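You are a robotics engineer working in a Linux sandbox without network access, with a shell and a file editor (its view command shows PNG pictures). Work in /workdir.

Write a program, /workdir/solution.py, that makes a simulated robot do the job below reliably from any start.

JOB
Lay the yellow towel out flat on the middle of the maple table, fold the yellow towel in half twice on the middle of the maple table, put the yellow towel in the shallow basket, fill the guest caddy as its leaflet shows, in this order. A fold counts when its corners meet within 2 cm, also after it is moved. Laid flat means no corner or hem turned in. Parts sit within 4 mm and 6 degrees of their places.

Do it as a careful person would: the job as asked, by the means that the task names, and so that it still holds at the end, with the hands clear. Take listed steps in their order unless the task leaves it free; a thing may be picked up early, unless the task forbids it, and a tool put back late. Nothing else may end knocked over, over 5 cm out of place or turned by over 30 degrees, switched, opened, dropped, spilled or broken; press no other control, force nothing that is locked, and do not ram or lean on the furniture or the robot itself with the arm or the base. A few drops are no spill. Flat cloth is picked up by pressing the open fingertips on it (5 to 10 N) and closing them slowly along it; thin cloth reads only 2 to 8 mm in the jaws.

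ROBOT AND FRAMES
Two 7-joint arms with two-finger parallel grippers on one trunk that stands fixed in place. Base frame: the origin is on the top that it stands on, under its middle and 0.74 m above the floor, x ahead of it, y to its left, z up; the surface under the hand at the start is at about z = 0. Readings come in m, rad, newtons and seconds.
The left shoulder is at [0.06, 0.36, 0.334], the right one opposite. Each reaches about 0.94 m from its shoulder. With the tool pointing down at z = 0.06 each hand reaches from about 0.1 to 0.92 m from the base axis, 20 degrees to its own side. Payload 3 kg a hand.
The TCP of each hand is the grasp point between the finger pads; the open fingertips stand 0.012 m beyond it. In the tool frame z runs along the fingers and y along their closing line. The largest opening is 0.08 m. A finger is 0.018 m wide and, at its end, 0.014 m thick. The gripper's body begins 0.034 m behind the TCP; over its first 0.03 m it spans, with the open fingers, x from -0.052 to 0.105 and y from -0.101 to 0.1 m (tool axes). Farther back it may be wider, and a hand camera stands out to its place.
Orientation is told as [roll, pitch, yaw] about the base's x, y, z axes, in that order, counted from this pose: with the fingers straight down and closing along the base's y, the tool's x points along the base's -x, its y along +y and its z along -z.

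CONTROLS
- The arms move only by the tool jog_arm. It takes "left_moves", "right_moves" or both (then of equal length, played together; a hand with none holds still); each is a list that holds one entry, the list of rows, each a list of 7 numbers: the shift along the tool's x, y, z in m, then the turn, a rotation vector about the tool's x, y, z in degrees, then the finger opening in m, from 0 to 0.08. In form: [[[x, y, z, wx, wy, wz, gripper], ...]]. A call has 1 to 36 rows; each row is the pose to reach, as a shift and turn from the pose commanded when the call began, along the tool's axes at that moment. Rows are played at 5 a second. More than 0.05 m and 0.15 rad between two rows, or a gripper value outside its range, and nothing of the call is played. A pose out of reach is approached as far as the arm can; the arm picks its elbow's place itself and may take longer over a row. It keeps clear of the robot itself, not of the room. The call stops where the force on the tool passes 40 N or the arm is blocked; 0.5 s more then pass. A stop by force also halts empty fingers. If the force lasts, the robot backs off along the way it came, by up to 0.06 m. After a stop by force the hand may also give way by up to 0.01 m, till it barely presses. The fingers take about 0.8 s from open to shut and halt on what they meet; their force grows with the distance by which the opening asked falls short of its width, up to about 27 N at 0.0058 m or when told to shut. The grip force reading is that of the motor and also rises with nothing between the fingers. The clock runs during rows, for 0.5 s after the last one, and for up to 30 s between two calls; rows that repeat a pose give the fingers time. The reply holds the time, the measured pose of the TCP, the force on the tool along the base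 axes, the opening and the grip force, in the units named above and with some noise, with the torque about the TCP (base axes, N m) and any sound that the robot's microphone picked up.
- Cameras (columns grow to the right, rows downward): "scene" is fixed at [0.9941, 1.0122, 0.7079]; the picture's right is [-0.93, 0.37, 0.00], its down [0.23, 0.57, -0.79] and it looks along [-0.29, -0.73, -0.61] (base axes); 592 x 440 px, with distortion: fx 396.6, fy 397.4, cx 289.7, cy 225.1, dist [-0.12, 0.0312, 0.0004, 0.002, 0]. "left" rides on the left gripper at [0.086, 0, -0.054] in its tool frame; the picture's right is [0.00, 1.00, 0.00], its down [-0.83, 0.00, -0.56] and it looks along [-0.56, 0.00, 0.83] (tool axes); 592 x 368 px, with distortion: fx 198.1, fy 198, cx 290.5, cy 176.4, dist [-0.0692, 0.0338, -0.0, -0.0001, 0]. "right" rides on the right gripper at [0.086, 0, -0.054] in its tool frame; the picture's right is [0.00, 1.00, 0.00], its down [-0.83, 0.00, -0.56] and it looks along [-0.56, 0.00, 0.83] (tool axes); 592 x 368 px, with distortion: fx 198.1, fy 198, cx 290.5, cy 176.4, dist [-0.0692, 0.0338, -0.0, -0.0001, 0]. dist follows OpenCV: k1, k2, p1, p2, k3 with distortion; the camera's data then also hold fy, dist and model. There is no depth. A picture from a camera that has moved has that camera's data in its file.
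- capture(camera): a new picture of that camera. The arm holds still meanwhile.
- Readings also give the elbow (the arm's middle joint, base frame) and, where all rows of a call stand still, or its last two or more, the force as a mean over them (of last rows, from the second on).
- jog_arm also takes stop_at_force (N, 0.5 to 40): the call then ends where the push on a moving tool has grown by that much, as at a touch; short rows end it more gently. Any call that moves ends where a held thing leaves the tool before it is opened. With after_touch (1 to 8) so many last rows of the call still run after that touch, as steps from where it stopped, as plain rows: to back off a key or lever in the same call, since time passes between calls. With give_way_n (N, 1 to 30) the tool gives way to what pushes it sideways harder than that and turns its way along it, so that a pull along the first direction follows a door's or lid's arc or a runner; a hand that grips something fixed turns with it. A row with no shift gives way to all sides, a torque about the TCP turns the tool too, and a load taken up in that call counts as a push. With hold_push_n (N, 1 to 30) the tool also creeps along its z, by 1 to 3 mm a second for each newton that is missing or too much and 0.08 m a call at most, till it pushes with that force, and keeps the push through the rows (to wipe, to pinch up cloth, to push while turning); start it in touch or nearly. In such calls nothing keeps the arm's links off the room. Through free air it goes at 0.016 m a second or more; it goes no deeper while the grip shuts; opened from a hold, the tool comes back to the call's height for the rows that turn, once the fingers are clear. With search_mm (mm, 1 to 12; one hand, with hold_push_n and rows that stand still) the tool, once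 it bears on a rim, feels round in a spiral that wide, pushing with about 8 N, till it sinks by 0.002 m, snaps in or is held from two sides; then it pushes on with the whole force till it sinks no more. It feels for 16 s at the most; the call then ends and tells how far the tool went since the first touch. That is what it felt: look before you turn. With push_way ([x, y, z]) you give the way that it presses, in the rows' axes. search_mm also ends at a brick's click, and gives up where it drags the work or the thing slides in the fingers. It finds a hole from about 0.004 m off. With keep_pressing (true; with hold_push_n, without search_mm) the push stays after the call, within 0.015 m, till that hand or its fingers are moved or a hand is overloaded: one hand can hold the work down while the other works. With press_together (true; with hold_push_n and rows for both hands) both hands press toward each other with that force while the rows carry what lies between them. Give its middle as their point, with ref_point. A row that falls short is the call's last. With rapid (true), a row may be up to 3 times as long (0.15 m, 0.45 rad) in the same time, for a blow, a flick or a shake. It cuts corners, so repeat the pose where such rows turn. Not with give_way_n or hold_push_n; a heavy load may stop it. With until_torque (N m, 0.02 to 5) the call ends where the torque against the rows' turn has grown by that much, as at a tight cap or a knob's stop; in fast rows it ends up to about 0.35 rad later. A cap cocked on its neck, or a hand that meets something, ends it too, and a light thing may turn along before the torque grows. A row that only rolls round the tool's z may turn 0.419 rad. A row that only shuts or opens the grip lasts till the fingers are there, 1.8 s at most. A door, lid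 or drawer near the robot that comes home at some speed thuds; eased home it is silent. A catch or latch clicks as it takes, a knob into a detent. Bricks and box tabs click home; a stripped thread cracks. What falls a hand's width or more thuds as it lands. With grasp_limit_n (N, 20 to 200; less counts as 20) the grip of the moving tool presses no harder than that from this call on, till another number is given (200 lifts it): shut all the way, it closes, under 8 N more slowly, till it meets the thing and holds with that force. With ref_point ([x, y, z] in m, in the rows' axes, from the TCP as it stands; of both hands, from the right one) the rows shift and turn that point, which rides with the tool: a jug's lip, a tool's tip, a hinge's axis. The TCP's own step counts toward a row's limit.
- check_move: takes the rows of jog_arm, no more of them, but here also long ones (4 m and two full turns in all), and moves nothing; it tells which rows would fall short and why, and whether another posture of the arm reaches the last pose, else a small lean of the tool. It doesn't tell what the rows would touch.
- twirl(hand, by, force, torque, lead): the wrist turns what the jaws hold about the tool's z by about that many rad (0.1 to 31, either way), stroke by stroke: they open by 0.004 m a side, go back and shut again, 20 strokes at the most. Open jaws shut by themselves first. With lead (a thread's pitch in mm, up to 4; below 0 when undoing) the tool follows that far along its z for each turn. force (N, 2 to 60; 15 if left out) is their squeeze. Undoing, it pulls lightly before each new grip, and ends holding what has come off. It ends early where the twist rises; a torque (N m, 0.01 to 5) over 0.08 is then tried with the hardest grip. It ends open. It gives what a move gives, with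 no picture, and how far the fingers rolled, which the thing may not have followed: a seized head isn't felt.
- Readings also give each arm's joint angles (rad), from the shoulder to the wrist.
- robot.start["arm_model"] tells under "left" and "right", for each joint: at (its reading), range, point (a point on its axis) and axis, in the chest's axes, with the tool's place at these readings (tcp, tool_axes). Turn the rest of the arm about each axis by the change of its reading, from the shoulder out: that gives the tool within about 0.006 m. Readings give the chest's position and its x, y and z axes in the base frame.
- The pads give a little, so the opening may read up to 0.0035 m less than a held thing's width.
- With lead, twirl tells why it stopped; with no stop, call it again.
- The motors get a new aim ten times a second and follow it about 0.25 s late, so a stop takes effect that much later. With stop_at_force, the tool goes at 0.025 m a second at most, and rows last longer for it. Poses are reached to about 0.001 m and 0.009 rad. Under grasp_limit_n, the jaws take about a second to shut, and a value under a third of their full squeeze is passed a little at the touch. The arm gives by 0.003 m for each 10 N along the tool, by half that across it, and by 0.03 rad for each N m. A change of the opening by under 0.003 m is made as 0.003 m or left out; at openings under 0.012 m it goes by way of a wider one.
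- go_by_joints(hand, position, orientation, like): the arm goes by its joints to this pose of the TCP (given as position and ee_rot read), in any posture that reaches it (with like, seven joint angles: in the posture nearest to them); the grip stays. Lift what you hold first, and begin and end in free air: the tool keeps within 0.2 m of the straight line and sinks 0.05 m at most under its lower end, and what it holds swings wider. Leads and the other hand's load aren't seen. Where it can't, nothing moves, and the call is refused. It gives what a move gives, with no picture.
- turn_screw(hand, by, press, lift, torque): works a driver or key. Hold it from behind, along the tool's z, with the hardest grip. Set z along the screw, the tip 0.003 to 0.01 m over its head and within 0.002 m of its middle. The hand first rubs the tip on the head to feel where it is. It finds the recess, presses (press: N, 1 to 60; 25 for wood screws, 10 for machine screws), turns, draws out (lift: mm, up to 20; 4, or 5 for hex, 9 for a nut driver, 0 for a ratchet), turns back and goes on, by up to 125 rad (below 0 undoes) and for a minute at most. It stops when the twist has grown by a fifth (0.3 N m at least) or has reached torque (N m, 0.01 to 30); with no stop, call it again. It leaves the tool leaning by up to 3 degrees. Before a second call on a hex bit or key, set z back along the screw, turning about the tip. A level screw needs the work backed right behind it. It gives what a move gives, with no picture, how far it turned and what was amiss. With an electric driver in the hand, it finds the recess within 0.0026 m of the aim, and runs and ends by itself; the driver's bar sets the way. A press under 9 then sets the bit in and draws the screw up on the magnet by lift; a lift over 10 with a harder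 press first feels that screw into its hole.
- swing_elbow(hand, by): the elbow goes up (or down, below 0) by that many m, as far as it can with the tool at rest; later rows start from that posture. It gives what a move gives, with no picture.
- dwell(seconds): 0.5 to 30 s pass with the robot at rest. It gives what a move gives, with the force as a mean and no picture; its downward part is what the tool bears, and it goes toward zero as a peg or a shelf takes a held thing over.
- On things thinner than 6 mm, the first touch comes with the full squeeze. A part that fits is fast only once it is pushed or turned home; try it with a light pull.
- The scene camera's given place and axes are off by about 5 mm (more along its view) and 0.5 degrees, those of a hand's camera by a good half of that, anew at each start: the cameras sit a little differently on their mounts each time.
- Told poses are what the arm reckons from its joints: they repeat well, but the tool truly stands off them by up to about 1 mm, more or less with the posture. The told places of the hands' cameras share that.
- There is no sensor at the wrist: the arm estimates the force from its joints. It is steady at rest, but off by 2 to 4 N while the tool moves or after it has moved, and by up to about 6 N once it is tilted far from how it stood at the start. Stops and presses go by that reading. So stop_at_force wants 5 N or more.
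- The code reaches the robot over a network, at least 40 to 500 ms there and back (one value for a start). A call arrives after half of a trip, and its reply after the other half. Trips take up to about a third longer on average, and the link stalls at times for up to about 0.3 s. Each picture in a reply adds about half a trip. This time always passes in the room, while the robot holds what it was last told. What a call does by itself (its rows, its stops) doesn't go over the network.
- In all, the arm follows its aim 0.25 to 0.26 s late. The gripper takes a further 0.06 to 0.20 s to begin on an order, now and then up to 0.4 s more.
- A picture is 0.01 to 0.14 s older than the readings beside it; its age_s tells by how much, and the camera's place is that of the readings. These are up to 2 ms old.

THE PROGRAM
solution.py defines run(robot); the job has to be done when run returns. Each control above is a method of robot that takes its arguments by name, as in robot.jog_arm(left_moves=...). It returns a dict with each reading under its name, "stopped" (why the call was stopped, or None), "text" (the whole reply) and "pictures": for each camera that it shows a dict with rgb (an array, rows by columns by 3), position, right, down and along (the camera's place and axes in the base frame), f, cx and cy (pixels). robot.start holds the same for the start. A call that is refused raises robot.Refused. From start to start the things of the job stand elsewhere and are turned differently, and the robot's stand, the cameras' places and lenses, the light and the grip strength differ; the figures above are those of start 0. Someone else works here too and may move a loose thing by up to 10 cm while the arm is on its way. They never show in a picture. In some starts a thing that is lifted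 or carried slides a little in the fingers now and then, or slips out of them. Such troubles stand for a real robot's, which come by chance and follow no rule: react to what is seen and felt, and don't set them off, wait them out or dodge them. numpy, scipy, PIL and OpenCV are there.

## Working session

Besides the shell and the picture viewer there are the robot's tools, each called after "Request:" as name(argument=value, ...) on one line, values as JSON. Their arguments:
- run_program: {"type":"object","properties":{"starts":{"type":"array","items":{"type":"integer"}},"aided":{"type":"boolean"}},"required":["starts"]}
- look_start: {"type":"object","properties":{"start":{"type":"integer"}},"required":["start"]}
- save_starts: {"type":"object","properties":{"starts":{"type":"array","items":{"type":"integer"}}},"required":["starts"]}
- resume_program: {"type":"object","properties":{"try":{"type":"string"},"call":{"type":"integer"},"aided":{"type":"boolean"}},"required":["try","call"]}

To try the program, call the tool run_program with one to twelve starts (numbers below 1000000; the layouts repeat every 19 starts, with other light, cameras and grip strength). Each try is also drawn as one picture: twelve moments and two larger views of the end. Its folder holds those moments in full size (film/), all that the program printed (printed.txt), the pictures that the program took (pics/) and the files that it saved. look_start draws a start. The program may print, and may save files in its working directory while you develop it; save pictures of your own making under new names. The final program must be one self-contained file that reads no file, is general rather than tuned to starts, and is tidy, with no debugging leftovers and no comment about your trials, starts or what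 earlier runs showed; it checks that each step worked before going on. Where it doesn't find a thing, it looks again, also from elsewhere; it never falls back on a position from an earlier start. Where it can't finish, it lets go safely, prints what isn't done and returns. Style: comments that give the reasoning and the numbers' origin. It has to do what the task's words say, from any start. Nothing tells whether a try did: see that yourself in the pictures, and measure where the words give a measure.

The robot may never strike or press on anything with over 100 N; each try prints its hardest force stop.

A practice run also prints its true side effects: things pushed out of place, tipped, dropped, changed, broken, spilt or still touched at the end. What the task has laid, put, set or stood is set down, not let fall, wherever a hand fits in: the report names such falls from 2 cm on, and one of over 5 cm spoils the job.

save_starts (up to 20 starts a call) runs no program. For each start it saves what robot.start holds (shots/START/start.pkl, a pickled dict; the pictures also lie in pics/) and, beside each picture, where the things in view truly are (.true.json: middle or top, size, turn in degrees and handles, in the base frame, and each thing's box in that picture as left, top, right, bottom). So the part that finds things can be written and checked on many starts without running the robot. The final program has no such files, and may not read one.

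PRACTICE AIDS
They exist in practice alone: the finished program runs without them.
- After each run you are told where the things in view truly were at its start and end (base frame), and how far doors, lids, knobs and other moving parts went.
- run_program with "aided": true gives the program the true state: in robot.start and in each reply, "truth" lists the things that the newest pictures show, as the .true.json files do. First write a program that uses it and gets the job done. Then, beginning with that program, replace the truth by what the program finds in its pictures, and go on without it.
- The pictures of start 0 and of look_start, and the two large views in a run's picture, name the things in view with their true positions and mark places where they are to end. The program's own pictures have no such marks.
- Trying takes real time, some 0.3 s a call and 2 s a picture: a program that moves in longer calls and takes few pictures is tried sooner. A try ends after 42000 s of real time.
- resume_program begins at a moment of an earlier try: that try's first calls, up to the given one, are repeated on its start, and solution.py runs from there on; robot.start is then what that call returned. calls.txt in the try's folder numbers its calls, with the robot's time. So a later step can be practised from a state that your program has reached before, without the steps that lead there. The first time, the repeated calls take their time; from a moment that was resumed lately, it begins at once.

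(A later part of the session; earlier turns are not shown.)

```bash
cd /workdir; sed -n 1,420p src/5_towel.py
```

```text
# ------------------------------------------------------------------------------ the towel

# A pinch: the jaws' opening, the TCP's height with the fingertips on the cloth, the push.
Pinch = namedtuple("Pinch", "opening z push")
CORNER = Pinch(0.046, 0.018, 8)
# By layers: the thicker the stack, the more has to be gathered to lift its lowest layer.
STACK = {1: Pinch(0.05, 0.018, 8), 2: Pinch(0.056, 0.023, 9), 4: Pinch(WIDE, 0.032, 10)}
# By layers: how the hanging stack is drawn in, as x from the table's edge, z, the hands' roll
# and their common sway.  It is 3 cm thick at its foot, and all of that has to clear the edge at
# first.  A bend at the fingers shears the layers, so they roll as far as the table allows; the
# sway keeps the nearer arm's wrist from going straight.
DRAW_IN = {1: ((0.033, 0.151, 30, 0), (-0.032, 0.042, 25, 0), (-0.092, 0.034, 15, 0), (-0.21, 0.028, 10, 0)),
           2: ((0.033, 0.083, 30, 0), (-0.032, 0.042, 25, 5), (-0.092, 0.036, 23, 11), (-0.15, 0.034, 21, 11))}
LEDGE = 0.0195  # how far a layer may stick out from under the top one: the job allows 2 cm
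PULL = {LEFT: -90, RIGHT: 90}  # the bearing of the cloth from each hand when both hold it


def pinch_spot(outline, tip, closing, deeper):
    """The place nearest to a tip at which both fingertips stand wholly on the cloth, or
    evenly astride it where it is too narrow for that."""
    spots = Sheet(tip, (0.07, 0.07), 0.003).xy.reshape(-1, 2)
    spots = spots[np.linalg.norm(spots - tip, axis=1) < 0.048 + 1.4 * deeper]
    pad = way(closing) * (CORNER.opening / 2 + 0.007)
    lack = sum(np.maximum(need + deeper - depth_in(outline, spots + shift), 0) ** 2
               for shift, need in ((-pad, 0.01), (0, 0.016), (pad, 0.01)))
    return spots[np.argmin(np.linalg.norm(spots - tip, axis=1) + lack / 0.002)]


def back_to_back(middle, z, span, angle=90, lean=10, roll=0):
    """Poses of both hands, the left at this bearing from the right.  They lean apart so that
    their bodies have room; roll swings the fingers towards the table's front edge."""
    half, (left, right) = way(angle) * span / 2, np.broadcast_to(lean, 2)
    return {LEFT: Pose(at(middle + half, z), pointing(angle - 180, -left, roll)),
            RIGHT: Pose(at(middle - half, z), pointing(angle, -right, -roll))}


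class Towel:
    """Spreads, folds and stows the towel."""

    def __init__(self, robot, room):
        self.robot, self.room = robot, room
        self.misses = 0  # pinches in a row that lifted nothing; each changes the next a little
        self.done = 0  # how many of its steps are done
        self.box = None  # the rectangle that the towel should fill now
        self.crease = None  # the side of the basket to which the last crease points
        tray, caddy = (box.corners()[:, 1].max() for box in (room.tray, room.caddy))
        # Lying flat it keeps 2 cm from the front edge, and as far from tray and caddy as the
        # right arm's reach to its middle allows.
        self.middle = np.array([room.edge - 0.157, min(max(tray + 0.26, caddy + 0.245), 0.32)])
        self.y_wide = max(self.middle[1], caddy + 0.265)  # for its diagonal
        # The right hand's y in the folds: clear of tray and caddy, and within its reach.
        self.y_fold = max(min(max(tray + 0.12, caddy + 0.06), 0.155), caddy + 0.04)
        note('towel plan', self.middle, self.y_wide, self.y_fold)  #DBG

    # ---- hands

    def together(self, steps, **options):
        return self.robot.move({hand: [step[hand] for step in steps] for hand in steps[0]}, **options)

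    def holds(self, hand):
        return self.robot.grip[hand] == 0 and self.robot.width(hand) > 0.002

    def aside(self):
        """The right hand's place while the left one works."""
        return Pose(np.array([0.52, self.middle[1] - 0.45, 0.3]), pointing(30), CORNER.opening)

    def pinch(self, poses, kind, ahead=(0, 0)):
        """Presses the open fingertips on the cloth and closes them along it.  If a way ahead
        is given, the hands draw back so that their rear fingers stay where they are."""
        robot = self.robot
        for hand, pose in poses.items():
            robot.travel({hand: Pose(pose.point + UP * 0.1, pose.axes, kind.opening)})
        self.together([{hand: Pose(pose.point + UP * 0.02) for hand, pose in poses.items()}], step=0.03)
        self.together([poses], step=0.005, stop_at_force=12)
        opening, wait = kind.opening, 4
        for _ in range(4):  # cloth that slips under the fingers stops the call; they close on
            grips = [opening] * wait + list(np.linspace(opening, 0, 2 + int(opening / 0.007))[1:])
            backs = [at(ahead, 0) * min(opening - grip, max(opening - 0.02, 0)) / 2 for grip in grips]
            if not robot.play({h: [Pose(robot.point(h) - back, robot.axes(h), grip) for back, grip in zip(backs, grips)]
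                               for h in poses}, hold_push_n=kind.push):
                break
            opening, wait = max(map(robot.width, poses)), 0
        note(' pinched', 'm%d' % self.misses, *[np.r_[robot.point(h) * 1000, robot.width(h) * 1000, robot.yaw(h)] for h in poses])  #DBG
        if not all(map(self.holds, poses)):
            self.let_go(poses)
            raise Trouble("a pinch came up empty")

    def unpinch(self, hands, kind, ahead=(0, 0)):
        """Opening under pressure, with the same way ahead, undoes a pinch."""
        robot, rows = self.robot, {}
        for hand in hands:
            point, axes, shut = robot.point(hand), robot.axes(hand), robot.width(hand)
            grips = np.r_[np.linspace(shut + 0.003, kind.opening, 9), kind.opening]
            rows[hand] = [Pose(point, axes, 0.0)] * 4 + [Pose(point + at(ahead, 0) * (g - shut) / 2, axes, g) for g in grips]
        robot.play(rows, hold_push_n=kind.push)
        self.lift(hands, 0.09)

    def pick_up(self, poses, by):
        self.misses += 1
        self.pinch(poses, CORNER)
        try:
            self.lift(poses, by)
        except Trouble:  # what a hand still holds goes back to where it lay
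            self.together([{hand: Pose(pose.point + UP * 0.01) for hand, pose in poses.items()}], step=0.03)
            self.let_go(poses)
            raise
        self.misses = 0

    def lift(self, hands, by):
        self.together([{hand: Pose(self.robot.point(hand) + UP * by) for hand in hands}], step=0.03)

    def let_go(self, hands, stroke=()):
        """Opens the fingers, takes them through the poses of a stroke, if any, and lifts them."""
        robot = self.robot
        self.together([{hand: Pose(None, None, CORNER.opening) for hand in hands}], rest=1)
        if stroke:
            self.together(stroke, step=0.015)
        self.together([{h: Pose(at(robot.point(h), max(robot.point(h)[2], 0.13))) for h in hands}], step=0.03)

    def set_down(self):
        """After a mishap: what the hands still hold is brought down over the free space.  If
        it slips on the way, the hands are looked over anew; if they are stuck, they open."""
        try:
            persist(self.empty_hands, lambda: None)
        except Trouble:
            self.together([{hand: Pose(None, None, CORNER.opening) for hand in HANDS}], rest=1)

    def empty_hands(self):
        robot = self.robot
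        for hand in HANDS:
            if robot.point(hand)[2] < 0.05 or robot.grip[hand] == 0 and not self.holds(hand):
                self.let_go([hand])
        full = [hand for hand in HANDS if self.holds(hand)]
        if len(full) == 1:
            idle = other(full[0])
            robot.go(idle, Pose(at(robot.point(idle), max(robot.point(idle)[2], 0.2))))
            robot.travel({idle: parked(idle)})
        if full:
            free = self.middle if len(full) == 2 else [self.middle[0], self.y_fold + 0.09]
            shift = free - np.mean([robot.point(hand)[:2] for hand in full], axis=0)
            path = [{h: at(robot.point(h)[:2] + shift + [x, 0], z) for h in full} for x, z in ((0.03, 0.3), (-0.03, 0.06))]
            self.together([{h: Pose(p, robot.arm[h].leaned(p, robot.axes(h))) for h, p in step.items()} for step in path],
                          step=0.03)
            self.let_go(full)

    def look(self, xy=None, z=0.005, yaw=0):
        """A picture of the work space, or of a place, and the towel's outline in it."""
        def finder(picture):
            outline = find_outline(picture, z)
            return None if outline is None else (picture, outline)
        robot, xy = self.robot, self.middle if xy is None else xy
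        eye = np.array([xy[0], max(xy[1], -0.02)]) - 0.03 * way(yaw)  # the left arm's reach
        robot.travel({RIGHT: self.aside(), LEFT: overhead(eye, 0.38, yaw, 15, None)})
        seen = finder(robot.look(LEFT)) or search(robot, LEFT, finder, "towel", xy - [0.1, 0], 0.5)
        report(robot, 'look', seen[1])  #DBG
        return seen

    def measure(self, xy, z, yaw=0):
        """The towel's rectangle, its flaw and the pictures.  In views from opposite sides the
        errors of the camera's mounting and of the assumed height cancel."""
        pictures, outlines = zip(*(self.look(xy, z, yaw - turn) for turn in (0, 180)))
        boxes, flaws = zip(*map(fit_cloth, outlines))
        return Box(*(np.mean(values, axis=0) for values in zip(*boxes))), np.mean(flaws), pictures

    # ---- spreading

    def corner_grip(self, hand, outline, tip, inward, skew, both):
        """A pose for pinching a tip, with the closing line about skew off the inward way,
        and the hand's yaw once it pulls against the other.  The fingers may lean about their
        closing line only, or one of them would miss the cloth."""
        robot, options = self.robot, []
        for closing in bearing(inward) + skew + np.array([0, 30, -30, 60, -60, 90]):
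            xy = pinch_spot(outline, tip, closing, 0.004 * (self.misses % 4))
            centre, later = robot.mid_yaw(hand, xy), robot.mid_yaw(hand, self.middle - 0.18 * way(PULL[hand]))
            for side, tilt in product((-90, 90), (0, -10, 10, -20, 20)):
                yaw = nearest(closing + side, centre)
                held = nearest(yaw + PULL[hand] - bearing(inward), later)
                pose = Pose(at(xy, CORNER.z), pointing(yaw, tilt), CORNER.opening)
                if (max(abs(yaw - centre), abs(held - later)) < 148 and (abs(held - yaw) < 150 or not both)
                        and robot.arm[hand].stretch(*pose[:2]) < 0.695 and self.room.clearance(pose) > 0.004):
                    options.append((abs(tilt) + 0.08 * abs(held + 0.1 * PULL[hand]), Pose(*pose[:2]), held))
            if options:
                return min(options, key=lambda option: option[0])[1:]
        return None

    def pinch_tip(self, hand, outline, tips):
        """Takes the first of these tips that it can and returns the hand's yaw for pulling.
        Closing across the tip, both fingers meet cloth of the same thickness; a corner that
        lies quite flat may only give in to the next try, along a hem."""
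        grips = (self.corner_grip(hand, outline, tip.xy, sum(tip.sides), 90 + 45 * self.misses, hand == RIGHT)
                 for tip in tips)
        pose, yaw = next(filter(None, grips), (None, None))
        if pose is None:
            raise Trouble("no tip of the towel is within reach")
        self.pick_up({hand: pose}, 0.13)
        return yaw

    def dangle(self, point, yaw):
        """The left hand's pose with the towel hanging from it, as near this yaw as it can."""
        centre = self.robot.mid_yaw(LEFT, np.array(point))
        return self.robot.reach(LEFT, point, np.clip(yaw, centre - 145, centre + 145))

    def hang(self, yaw):
        """Lets the towel hang from the left hand and returns how long it hangs, seen from
        the side by the right hand."""
        robot, top = self.robot, at(self.middle - [0.03, 0.2], 0.57)
        robot.travel({LEFT: self.dangle(top, yaw), RIGHT: overhead(top[:2] - [0, 0.33], 0.3, 90, -35, None)})
        robot.call("dwell", seconds=0.5)
        picture = robot.look(RIGHT)
        mask = towel_mask(picture)
        if mask is None or not self.holds(LEFT):
            raise Trouble("the towel does not hang from the hand")
        rays = picture.rays(np.argwhere(mask)[:, ::-1])
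        heights = picture.eye[2] + rays[:, 2] * (top[1] - picture.eye[1]) / np.maximum(rays[:, 1], 0.1)
        return float(np.clip(top[2] - np.percentile(heights, 0.1), 0.28, 0.52))

    def trail(self, length, yaw):
        """Draws the hanging towel to the left, so that its lowest tip trails on the table."""
        robot, (x, y) = self.robot, self.middle
        path = (x - 0.03, y - 0.2, length + 0.035), (x - 0.02, y + 0.08, length - 0.1), (x - 0.02, y + 0.2, max(length - 0.22, 0.08))
        robot.move({LEFT: [self.dangle(point, yaw) for point in path], RIGHT: [Pose(None), self.aside(), Pose(None)]},
                   step=0.04)

    def trailing_tips(self, outline):
        end = outline[np.argmin(outline[:, 1])]
        tips = sorted(find_tips(outline), key=lambda tip: tip.xy[1] + 0.006 * tip.flaw)
        return [tip for tip in tips if tip.xy[1] < end[1] + 0.03] + [Tip(end, [way(45), way(135)], 9)]

    def catch_trailing_tip(self):
        robot = self.robot
        robot.travel({RIGHT: robot.reach(RIGHT, at(self.middle - [0.01, 0.13], 0.23), 30)})
        outline = find_outline(robot.look(RIGHT))
        if outline is None:
            raise Trouble("the trailing towel is not to be seen")
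        report(robot, 'trailed', outline)  #DBG
        return self.pinch_tip(RIGHT, outline, self.trailing_tips(outline)[:1])

    def abreast(self, yaws, y, span, path):
        """Poses of two hands that hold the towel by an edge along y, for each (x, z)."""
        return [{hand: self.robot.reach(hand, (x, y - way(PULL[hand])[1] * span / 2, z), yaws[hand])
                 for hand in HANDS} for x, z in path]

    def stretch(self, yaws, y, slack, most):
        """Holds the towel up and draws the hands apart until it is taut; returns the span."""
        self.together(self.abreast(yaws, y, slack, [(0.5, 0.32)]))
        self.together(self.abreast(yaws, y, most, [(0.5, 0.32)]), step=0.01, stop_at_force=5)
        span = np.linalg.norm(self.robot.point(LEFT) - self.robot.point(RIGHT))
        note(' taut', slack, span, most, *map(self.robot.width, HANDS))  #DBG
        if not all(map(self.holds, HANDS)):
            raise Trouble("the towel slid out of the fingers")
        return span

    def lay_diagonal(self, outline):
        """Whatever point the towel hangs by, a corner is lowest; hanging by a corner, the
        opposite one is.  Stretched between these two and laid down, it shows the other two
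        corners as two flaps."""
        robot, x = self.robot, self.room.edge
        tips = sorted(find_tips(outline), key=lambda tip: tip.flaw)
        tips = tips[self.misses // 3:] + tips + self.trailing_tips(outline)
        for _ in range(5):
            yaw = self.pinch_tip(LEFT, outline, tips)
            length = self.hang(yaw)
            note(' hangs', length)  #DBG
            self.trail(length, yaw)
            if length > 0.425:  # the diagonal is 0.497, less what the pinch takes
                break
            robot.go(LEFT, robot.reach(LEFT, at(self.middle + [-0.02, 0.18], 0.07), yaw))
            self.let_go([LEFT])
            _, outline = self.look()
            tips = self.trailing_tips(outline)
        else:
            raise Trouble("no corner of the towel was caught")
        yaws = {LEFT: yaw, RIGHT: persist(self.catch_trailing_tip, lambda: None, 4)}
        span = self.stretch(yaws, self.y_wide, length - 0.11, length) - 0.025
        self.together(self.abreast(yaws, self.y_wide, span, [(x - 0.32, 0.26), (x - 0.22, 0.18), (x - 0.11, 0.08), (x - 0.075, 0.03)]),
                      step=0.035)
        self.let_go(HANDS)

    def long_hem(self, picture, outline):
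        """Grips for the two ends of a long hem that nothing lies on and whether it is the
        near hem, or None.  The fingers close along the hem, for a pleat across the pull
        holds best."""
        hems = []
        for tip, side in product(find_tips(outline), (0, 1)):
            if tip.flaw < 1.3:
                points, clear = trace_hem(picture, tip, side)
                length = np.linalg.norm(points[-1] - points[0])
                if length > 0.3 and clear > 0.85:
                    ends = min(t.flaw + 40 * np.linalg.norm(t.xy - points[-1]) for t in find_tips(outline))
                    cost = tip.flaw + min(ends, 3) + 20 * abs(length - 0.405) - 10 * clear + 2 * points[:, 0].mean()
                    hems.append((cost, points, tip.sides[1 - side]))
        for cost, points, to_cloth in sorted(hems, key=lambda hem: hem[0]):
            right, left = points[[0, -1]] if points[0, 1] < points[-1, 1] else points[[-1, 0]]
            grips = {LEFT: self.corner_grip(LEFT, outline, left, right - left, 0, True),
                     RIGHT: self.corner_grip(RIGHT, outline, right, left - right, 0, True)}
            note(' hem', cost, right, left, bool(grips[LEFT]), bool(grips[RIGHT]))  #DBG
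            if all(grips.values()):
                return grips, to_cloth @ way(bearing(left - right) - 90) > 0
        return None

    def lay_by_hem(self, grips, last):
        """Lifts the towel by a long hem, so that it falls open, and lays it down.  The hem
        that was not held comes out straight, so a first lay leaves that one on the near side.
        The last lay draws the towel in over the table's edge, by the near hem only: the far
        one would end turned in."""
        x, y = self.room.edge, self.middle[1]
        self.pick_up({hand: grip[0] for hand, grip in grips.items()}, 0.1)
        span = np.linalg.norm(self.robot.point(LEFT) - self.robot.point(RIGHT))
        yaws = {hand: grip[1] for hand, grip in grips.items()}
        span = self.stretch(yaws, y, min(span - 0.04, 0.3), 0.39) - 0.012
        if last:
            near = self.middle[0] - TOWEL_HALF[1] + 0.015
            path = [(x + 0.025, 0.22), (near + 0.04, 0.045), (near, 0.022)]
            # The right hand ends beside the bottles, and turns if it has less than 1 cm there.
            yaws[RIGHT] += max((0, 15, -15, 30, -30), key=lambda turn: min(0.01, self.room.clearance(
                self.robot.reach(RIGHT, (near, y - span / 2, 0.022), yaws[RIGHT] + turn, CORNER.opening))))
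            self.together(self.abreast(yaws, y, span, [(x + 0.035, 0.31)]), rest=6)  # till it stops swinging
        else:
            # A whole hem spans 0.31.  With less, a flap may fall ahead and must not pass the edge.
            end = x - (0.055 if span > 0.295 else 0.1)
            path = [(x - 0.33, 0.3), (x - 0.31, 0.26), (end - 0.03, 0.04), (end, 0.025)]
        self.together(self.abreast(yaws, y, span, path), step=0.03)
        self.let_go(HANDS)

    def lies_flat(self, outline):
        """Rounded corners alone make a flaw of up to 14 mm, one that is tucked in makes more."""
        box, flaw = fit_cloth(outline)
        return (share_open(outline) > 0.93 and flaw < 0.0155 and (box.half > TOWEL_HALF - [0.011, 0.006]).all()
                and abs(box.angle - 90) < 10 and np.linalg.norm(box.middle - self.middle) < 0.035)

    def spread(self):
        """Lays the towel anew, again and again, until it is seen to lie flat in its place."""
        before = 0.0  # how open it lay before the last lay by a hem
        for lays in range(24):
            try:
                picture, outline = self.look()
                if lays and self.lies_flat(outline):
                    return
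                share = share_open(outline)
                hem = self.misses < 4 and (share > 0.8 or share > before + 0.08) and self.long_hem(picture, outline)
                if hem:
                    grips, near = hem
                    note(' by hem', share, near)  #DBG
                    self.lay_by_hem(grips, near and share > 0.72)
                else:
                    self.lay_diagonal(outline)
                before = share if hem else 0.0
            except MISHAPS as trouble:
                tell(trouble)
                self.set_down()
        raise Trouble("the towel would not lie flat")

    # ---- folding

    def inspect(self, layers):
        """Measures the towel and checks it against the rectangle that it should fill.  Halves
        that miss each other by 2 cm make that 1 cm too wide or crooked."""
        z = layers * LAYER - 0.003
        box, flaw, pictures = self.measure(self.box.middle, z)
        note('check', layers, (box.half - self.box.half) * 2000, flaw * 1000, box.middle, box.angle, 'ledge', layers > 1 and ledge(pictures, box, 0, z) * 1000)  #DBG
        flaws, sizes = {1: (0.018, 0.009), 2: (0.012, 0.005), 4: (0.015, 0.0045)}[layers]
        if (flaw > flaws or not (np.abs(box.half - self.box.half) < sizes).all()
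                or layers == 4 and ledge(pictures, box, 0, z) > LEDGE):
            raise Trouble("the towel's corners do not meet" if layers > 1 else "the towel is not flat")
        return box

    def fold(self, layers):
        """Lifts the towel by its middle line, so that the halves hang evenly side by side.
        Turned, and drawn in over the table's edge, they stay straight and together; the new
        crease ends as the near side."""
        robot, edge, kind = self.robot, self.room.edge, STACK[layers]
        # After a miss, more cloth is gathered, and harder.
        kind = kind._replace(opening=kind.opening + 0.012 * min(self.misses, 2), push=kind.push + min(self.misses, 1))
        box = self.inspect(layers)
        length, span = box.half[0], 2 * box.half[1] - 0.04
        lean = 10 if layers == 1 else 21  # one behind the other, the wrists need 0.3 between them
        side = 1 if self.middle[1] > 0 else -1  # the nearer arm takes the far end of the line
        # The bend at the fingers draws the lowest layer in by about its thickness.  So the half
        # that ends below gets 2.5 mm more, and the first fold is set 5 mm askew towards the side
        # that the second will take to the bottom.
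        angle = nearest(box.angle + 90, 90 - 90 * side, 180) - (0.7 * side if layers == 1 else 0)
        line, high, y = box.middle + 0.0025 * way(angle - 90), length + 0.028, self.y_fold + span / 2
        self.misses += 1
        self.pinch(back_to_back(line, kind.z, span, angle, lean), kind)
        # Two layers doubled read 8 to 11 mm in the jaws, one alone 4 to 7.5 mm.
        if layers == 2 and min(map(robot.width, HANDS)) < 0.0078:
            self.unpinch(HANDS, kind)
            raise Trouble("a layer of the towel was left behind")
        self.together([back_to_back(line, high, span, angle, lean)], step=0.03)
        note('  lifted', *map(robot.width, HANDS))  #DBG
        self.misses, path = 0, DRAW_IN[layers]
        self.together([back_to_back(line + t * ([0.6, y] - line), high, span, angle + t * (90 - angle), lean)
                       for t in np.arange(1, 7) / 6] + [back_to_back([edge + path[0][0], y], high, span, roll=30)], rest=3)
        self.together([back_to_back([edge + x, y], z, span, 90, (10 + side * sway, 10 - side * sway), roll)
                       for x, z, roll, sway in path], step=0.025)
        note('  laid', *map(robot.width, HANDS))  #DBG
        # A stroke lays over the pleats that stand at the ends of the first crease.  The hands
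        # come upright for it, or their bodies would meet the waiting basket.
        stroke = [back_to_back([edge + path[-1][0] - back, y], 0.033, span) for back in (0.015, 0.045)]
        self.let_go(HANDS, stroke if layers == 1 else ())
        half = np.array([box.half[1], length / 2])
        self.box = Box(np.array([edge + path[-1][0] - 0.02 + half[1], y]), 90, half)
        self.ends, self.order = 90 - angle, None  #DBG

    # ---- stowing

    def stow(self):
        """Both hands pinch all four layers next to the last crease, where they are tied to
        each other, and draw the towel in over the basket's far rim.  Held at both ends it
        stays straight, and the rim makes its loose edges trail."""
        robot, kind = self.robot, STACK[4]
        box, basket = self.inspect(4), self.room.basket
        # The right hand leans only as its reach needs, for that takes its wrist towards the leaflet.
        right = np.interp(self.room.y_mid, [0.08, 0.33], [2, 20])
        lean = max(24 - right, 10), right
        span, aim = 2 * box.half[0] - 0.05, nearest(basket.angle, 90, 180)
        line = box.middle + (box.half[1] - kind.opening / 2 - 0.007) * way(box.angle + 90)
        stack(self, 'start', box.angle + 90)  #DBG
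        # A finger that moved on the loose side would drag the top layer in.
```

```bash
cd /workdir; sed -n 420,500p src/5_towel.py; cat src/7_job.py; cat src/3_common.py; cat src/4_room.py
```

```text
        # A finger that moved on the loose side would drag the top layer in.
        self.pinch(back_to_back(line, kind.z, span, box.angle, lean), kind, way(box.angle + 90))
        stack(self, 'pinch', box.angle + 90)  #DBG
        low = max(robot.point(hand)[2] for hand in HANDS) + BASKET_FLOOR + 0.002

        def over(*path):
            return [back_to_back(basket.middle + u * way(aim - 90), z, span, aim, lean) for u, z in path]
        self.together([back_to_back(line, 0.15, span, box.angle, lean)], step=0.025)
        stack(self, 'hang ', box.angle + 90)  #DBG
        self.together(over((0.16, 0.15), (0.12, 0.12)), step=0.03)
        self.together(over((0.06, 0.085), (0.025, 0.058), (0.005, 0.043), (-0.015, low)), step=0.014)
        stack(self, 'down ', aim + 90)  #DBG
        if not all(map(self.holds, HANDS)):
            raise Trouble("the towel slid out of the fingers")
        self.unpinch(HANDS, kind, way(aim + 90))
        stack(self, 'open ', aim + 90); self.ends0 = self.ends - basket.angle  #DBG
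        self.box, self.crease = box, aim + 90 - basket.angle

    def pat(self, box, aim):
        """Presses down the pleat that the pinch has left beside the crease."""
        robot, spot = self.robot, box.middle + (box.half[1] - 0.045) * way(aim)
        robot.travel({LEFT: Pose(at(spot, 0.1), pointing(nearest(aim, robot.mid_yaw(LEFT, spot), 180)), WIDE)})
        robot.go(LEFT, Pose(at(spot, 0.06)))
        robot.go(LEFT, Pose(at(spot, 0.036)), step=0.005, stop_at_force=8)
        self.lift([LEFT], 0.08)
        stack(self, 'pat  ', aim)  #DBG

    def check_stowed(self):
        """The towel must have its old length, and no layer may stick out.  What is left of the
        pleat may take 35 mm of its width; that does not move the corners."""
        basket, z = self.room.find_basket_again(), BASKET_FLOOR + 4 * LAYER - 0.003
        self.ends = self.ends0 + self.room.basket.angle  #DBG
        for pats in range(3):
            box, flaw, pictures = self.measure(basket.middle, z, 25)
            aim = nearest(box.angle + 90, basket.angle + self.crease, 180)
            longer, wider = 2 * (box.half - self.box.half)
            note('smooth', (box.half - self.box.half) * 2000, flaw * 1000, (box.middle - basket.middle) * 1000, 'ledge', ledge(pictures, box, aim + 180, z) * 1000)  #DBG
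            if wider > -0.015 or pats == 2:
                break
            self.pat(box, aim)
        if abs(longer) > 0.014 or not -0.035 < wider < 0.014 or ledge(pictures, box, aim + 180, z) > LEDGE:
            raise Trouble("the towel's corners no longer meet")
        if basket.gap(box.corners()).max() > -0.008:
            raise Trouble("the towel does not lie within the basket")

    def take_out(self):
        """Brings the towel back to the table if any of it lies in the basket."""
        basket = self.room.find_basket_again()
        _, outline = self.look(basket.middle, 0.02)
        spots = basket.place(Sheet(np.zeros(2), (0.08, 0.07), 0.01).xy.reshape(-1, 2))
        depths = depth_in(outline, spots)
        if depths.max() > -0.01:
            spot = spots[depths.argmax()]
            yaw = nearest(basket.angle + 90, self.robot.mid_yaw(LEFT, spot), 180)
            self.pinch({LEFT: Pose(at(spot, 0.04), pointing(yaw))}, STACK[4])
            self.lift([LEFT], 0.25)
            self.set_down()

    def run(self):
        """One go at the towel's three steps.  After a mishap that leaves the towel as it was,
        only that step is repeated."""
        if self.done >= 2:
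            self.take_out()
            self.room.clear()
        self.done = 0
        self.spread()
        self.box, self.done = Box(self.middle, 90, TOWEL_HALF - [0.004, 0]), 1
        for layers in (1, 2):
            persist(lambda layers=layers: self.fold(layers), self.set_down)
        self.box, self.done = persist(lambda: self.inspect(4), self.set_down, 2), 2
        self.room.offer_basket(self.box)
        persist(self.stow, self.set_down)
        self.room.return_basket()
        persist(self.check_stowed, self.set_down, 2)
        self.done = 3

# ------------------------------------------------------------------------------ the job

STEPS = "lay the towel out flat", "fold it twice", "put it in the basket", "fill the guest caddy"


def give_up(robot, room, towel):
    """Leaves the room as tidy as it can; one part that fails does not hold up the next."""
    steps = [towel.set_down] if towel and towel.done < 3 else []
    if room:
        steps += [lambda: retreat(robot), room.return_caddy, room.return_basket]
    for step in steps:
        try:
            step()
        except MISHAPS as trouble:
            tell(trouble)


def run(link):
    robot = Robot(link)
    room = towel = None
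    try:
        room = persist(lambda: Room(robot), lambda: retreat(robot))
        persist(room.clear, lambda: retreat(robot))
        towel = Towel(robot, room)
        persist(towel.run, towel.set_down, 6)
        persist(room.return_caddy, lambda: retreat(robot))
        Filling(robot, room.y_mid).run()
        print("Done: the towel lies folded in the basket and the caddy is filled.")
    except MISHAPS as trouble:
        print(f"Giving up, as {trouble}.  Not done: {'; '.join(STEPS[towel.done if towel else 0:])}.")
        give_up(robot, room, towel)
    report(robot, 'END')  #DBG
    try:
        retreat(robot)
    except Trouble as trouble:
        tell(trouble)

# ------------------------------------------------------------------------------ looking round

def other(hand):
    return LEFT if hand == RIGHT else RIGHT


def parked(hand):
    """A pose on the hand's own side, above everything and out of the other's way."""
    return Pose(np.array([0.42, 0.52 if hand == LEFT else -0.52, 0.33]), pointing(0))


def hand_underside(opening):
    """Points of the faces of the hand that come down on things, in the tool frame."""
    jaw = opening / 2
    faces = [(-0.02, 0.02, 0, 0.102, 0.034), (-0.03, 0.03, 0, 0.102, 0.08),  # body
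             (-0.053, -0.03, 0, 0.018, 0.043), (0.075, 0.11, 0, 0.02, 0.048),  # plug, camera
             (0.03, 0.075, 0, 0.02, 0.062),  # the camera's stalk
             (-0.01, 0.01, jaw, jaw + 0.014, -0.012), (-0.01, 0.01, jaw, jaw + 0.026, 0.012)]
    half = np.array([(x, y, -height) for x0, x1, y0, y1, height in faces
                     for x in np.linspace(x0, x1, 4) for y in np.linspace(y0, y1, 2 + int((y1 - y0) / 0.01))])
    return np.vstack([half, half * [1, -1, 1]])


def search(robot, hand, finder, name, xy, height, tilt=15):
    """Looks for a thing from above a place, and then from places round it."""
    for shift, yaw in ((0, 0), 0), ((0.05, -0.13), 20), ((0.05, 0.13), -20), ((-0.08, 0), 0):
        robot.travel({hand: overhead(np.add(xy, shift), height, yaw, tilt, None)})
        found = finder(robot.look(hand))
        if found is not None:
            return found
    raise Trouble(f"the {name} is not to be seen")


def retreat(robot):
    """Takes both hands straight up and then to their own sides."""
    for hand in HANDS:
        robot.go(hand, Pose(at(robot.point(hand), max(robot.point(hand)[2], 0.22))))
    for hand in sorted(HANDS, key=lambda h: np.linalg.norm(robot.point(h) - parked(h).point)):
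        robot.travel({hand: parked(hand)})


def tell(trouble):
    print(f"Trouble: {trouble}.")
    note(f"Trouble: {trouble}.", '' if isinstance(trouble, Trouble) else __import__('traceback').format_exc())  #DBG


def persist(step, recover, tries=3):
    """Runs a step until it works, making the robot safe after each failure."""
    for left in reversed(range(tries)):
        try:
            return step()
        except MISHAPS as trouble:
            tell(trouble)
            recover()
            if not left:
                raise

# ------------------------------------------------------------------------------ making room

# A wall that the fingers straddle to slide a thing: its middle and the hand's yaw in the
# thing's frame, the TCP's height, the wall's thickness and the jaws' opening.
Handle = namedtuple("Handle", "xy yaw z thickness opening")
BASKET_HANDLES = [Handle(np.array([x, y]), 0, 0.038, 0.013, 0.04)
                  for x in (0, -0.05, 0.05) for y in (-0.1115, 0.1115)]
CADDY_HANDLE = Handle(np.array([-0.0045, -0.027]), 90, 0.02, 0.029, 0.046)  # between dish and cup


def between(start, goal, bulge=(0, 0, 0)):
    """A smooth way from one pose of a thing to another; halfway it is off by bulge."""
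    t = np.linspace(0, 1, 17)[:, None]
    ends = [np.r_[box.middle, box.angle] for box in (start, goal)]
    states = ends[0] + t * (ends[1] - ends[0]) + 4 * t * (1 - t) * np.array(bulge)
    return [Box(state[:2], state[2], start.half) for state in states]


def stands_at(box, goal):
    return np.linalg.norm(box.middle - goal.middle) < 0.02 and abs(nearest(box.angle - goal.angle, 0)) < 7


class Room:
    """Where things stand.  The gap between basket and caddy is narrower than the towel is
    long, so the basket is slid back for a while, and the caddy aside if need be."""

    def __init__(self, robot):
        self.robot = robot
        self.homes = {}  # where things stood before the robot first moved them
        robot.travel({RIGHT: parked(RIGHT)})
        heap = search(robot, LEFT, find_outline, "towel", (0.48, 0.2), 0.45)
        self.y_mid = (heap[:, 1].min() + heap[:, 1].max()) / 2 - 0.01  # it was dropped in the middle
        self.basket = self.see_basket((0.51, self.y_mid + 0.26))
        self.edge = find_front_edge(robot.look(LEFT)) + 0.004  # the bevel makes it read short
        robot.travel({LEFT: overhead((0.43, self.y_mid + 0.42), 0.42, 0, 24)})
        base = robot.arm[LEFT].shoulder[:2] + 0.09 * circle(24)
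        self.fixed = np.vstack([find_tub(robot.look(LEFT)), base])
        self.tray = search(robot, RIGHT, find_tray, "tray", (0.48, self.y_mid - 0.32), 0.42)
        self.caddy = self.see_caddy()
        note('room', self.y_mid, self.edge, self.basket[:2], self.tray[:2], self.caddy[:2], self.fixed[:-24].min(0), self.fixed[:-24].max(0))  #DBG

    def see_basket(self, xy):
        return search(self.robot, LEFT, find_basket, "basket", (max(xy[0] - 0.03, 0.36), xy[1]), 0.45, 22 if xy[0] < 0.4 else 15)

    def see_caddy(self):
        return search(self.robot, RIGHT, lambda picture: find_caddy(picture, RECESSED), "caddy",
                      (0.5, self.y_mid - 0.32), 0.42)

    def parking_places(self):
        """The basket's poses across the table, turned either way, as far back as there is room."""
        boxes = [Box(np.array([x, self.y_mid + dy]), 90.0, self.basket.half)
                 for x in np.arange(0.221, 0.4, 0.005) for dy in np.arange(0.34, 0.19, -0.02)]
        box = next((box for box in boxes if box.gap(self.fixed).min() > 0.012), None)
        if box is None:
            raise Trouble("there is no place for the basket to wait")
        return [box._replace(angle=nearest(90, self.basket.angle + turn, 180)) for turn in (-45, 45)]

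    def plan(self, goals, cloth):
        """The way and the handle that keep basket and fingers clearest of fixed things and,
        counting less, of the cloth.  Close to its base the arm would fold up."""
        shoulder, options = self.robot.arm[LEFT].shoulder[:2], []
        bulges = product(np.arange(-0.09, 0.1, 0.03), np.arange(-0.06, 0.07, 0.03), range(-40, 41, 20))
        for goal, bulge in product(goals, bulges):
            path = between(self.basket, goal, bulge)
            hard, soft = (np.minimum([box.gap(points).min() for box in path], 0.015) for points in (self.fixed, cloth))
            merit = 3 * hard.min() + hard.mean() + soft.mean() - np.abs(bulge) @ [0.01, 0.01, 2e-5]
            options.append((merit, path))
        choices = []
        for (merit, path), handle in product(sorted(options, key=lambda o: -o[0])[:120], BASKET_HANDLES):
            spots = np.array([box.place(handle.xy) for box in path])
            outer = [box.place(handle.xy * [1, 1.25]) for box in (path[0], path[-1])]
            finger = min(np.linalg.norm(np.vstack([self.fixed, cloth]) - spot, axis=1).min() for spot in outer)
            folded = max(0.34 - np.linalg.norm(spots - shoulder, axis=1).min(), 0)
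            choices.append((merit + min(finger, 0.03) - folded - 0.05 * abs(handle.xy[0]), path, handle))
        return max(choices, key=lambda c: c[0])[1:]

    def slide(self, name, path, handle):
        """The left hand slides a thing along the table, so that it cannot fall.  Returns the
        pose of the path to which it got."""
        robot, half = self.robot, path[len(path) // 2]
        yaw = nearest(half.angle + handle.yaw, robot.mid_yaw(LEFT, half.place(handle.xy)), 180) - half.angle
        poses = [Pose(at(box.place(handle.xy), handle.z), pointing(box.angle + yaw)) for box in path]
        robot.travel({RIGHT: parked(RIGHT)})
        robot.travel({LEFT: Pose(at(poses[0].point, 0.16), poses[0].axes, handle.opening)})
        try:
            robot.go(LEFT, Pose(poses[0].point + UP * 0.03), step=0.03)
            if robot.go(LEFT, poses[0], step=0.005, stop_at_force=10):
                raise Trouble(f"a finger landed on the {name}")
            robot.go(LEFT, Pose(None, None, 0.0), rest=3)
            note('slide grip', robot.width(LEFT), robot.force(LEFT))  #DBG
            if abs(robot.width(LEFT) - handle.thickness) > 0.007:
                raise Trouble(f"the fingers missed the wall of the {name}")
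            self.homes.setdefault(name, path[0])
            robot.go(LEFT, *poses[1:], step=0.025)
        except Trouble as trouble:
            tell(trouble)
        robot.go(LEFT, Pose(None, None, handle.opening), rest=2)
        robot.go(LEFT, Pose(at(robot.point(LEFT), 0.16)))
        return min(path, key=lambda box: np.linalg.norm(box.place(handle.xy) - robot.point(LEFT)[:2]))

    def find_basket_again(self):
        """Both ends of the basket look alike, so its angle is carried on from look to look."""
        seen = self.see_basket(self.basket.middle)
        self.basket = seen._replace(angle=nearest(seen.angle, self.basket.angle, 180))
        return self.basket

    def shift_basket(self, goals, cloth):
        """Looks and slides until the basket stands at one of these poses."""
        for _ in range(5):
            self.find_basket_again()
            note('basket now', self.basket[:2], goals[0][:2], self.robot.now['time'])  #DBG
            if any(stands_at(self.basket, goal) for goal in goals):
                return
            self.basket = self.slide("basket", *self.plan(goals, cloth))
        raise Trouble("the basket cannot be slid to its place")

    def shift_caddy(self, choose_goal):
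        """Likewise for the caddy, whose goal may depend on where it is found."""
        for _ in range(5):
            self.robot.travel({LEFT: parked(LEFT)})
            self.caddy = self.see_caddy()
            goal = choose_goal(self.caddy)
            note('caddy now', self.caddy[:2], goal[:2])  #DBG
            if stands_at(self.caddy, goal):
                return
            goal = goal._replace(angle=nearest(goal.angle, self.caddy.angle))
            self.slide("caddy", between(self.caddy, goal)[::4], CADDY_HANDLE)
        raise Trouble("the caddy cannot be slid to its place")

    def clear(self):
        """Makes room for the towel.  The right hand works no farther left than y = 0.16,
        so the caddy has to end well short of that."""
        def out_of_the_way(caddy):
            reach = caddy.corners()[:, 1].max()
            return caddy._replace(middle=caddy.middle - [0, reach - 0.05]) if reach > 0.085 else caddy
        heap = search(self.robot, LEFT, find_outline, "towel", (0.52, self.y_mid), 0.4)
        self.shift_basket(self.parking_places(), heap[::5])
        if not stands_at(self.caddy, out_of_the_way(self.caddy)):
            self.shift_caddy(out_of_the_way)

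    def offer_basket(self, towel):
        """Slides the basket to where both hands reach it, just behind the folded towel.  Set
        askew, it is nearer to the right arm and less close under the left one.  It keeps as
        far from the leaflet, which the right wrist has to pass, as that arm's reach allows."""
        angle, spare = 65, np.interp(self.y_mid, [0.18, 0.33], [0.06, 0])
        leaflet = np.array([self.tray.corners()[:, 0].min(), self.y_mid])  # its left front corner at the most
        local = [leaflet @ way(angle) + BASKET_HALF[0] + spare,
                 (towel.corners() @ way(angle + 90)).max() + BASKET_HALF[1] + 0.02]
        goal = Box(spin(angle) @ local, nearest(angle, self.basket.angle, 180), self.basket.half)
        self.shift_basket([goal], towel.outline())

    def return_basket(self):
        if "basket" in self.homes:
            self.shift_basket([self.homes["basket"]], self.fixed)

    def return_caddy(self):
        if "caddy" in self.homes:
            self.shift_caddy(lambda _: self.homes["caddy"])

    def clearance(self, pose):
        """How far a hand in this pose stays from the basket, the caddy, the tray and the
        bottles in its back row."""
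        points = pose.point + hand_underside(pose.grip) @ pose.axes.T
        back = self.tray.middle - 0.039 * way(nearest(self.tray.angle + 90, 0, 180))
        things = ((self.basket, BASKET_RIM), (self.caddy, CADDY_TOP), (self.tray, 0.026),
                  (Box(back, self.tray.angle, np.array([0.095, 0.017])), 0.084))
        return min(np.maximum(box.gap(points[:, :2]), points[:, 2] - top).min() for box, top in things)
```

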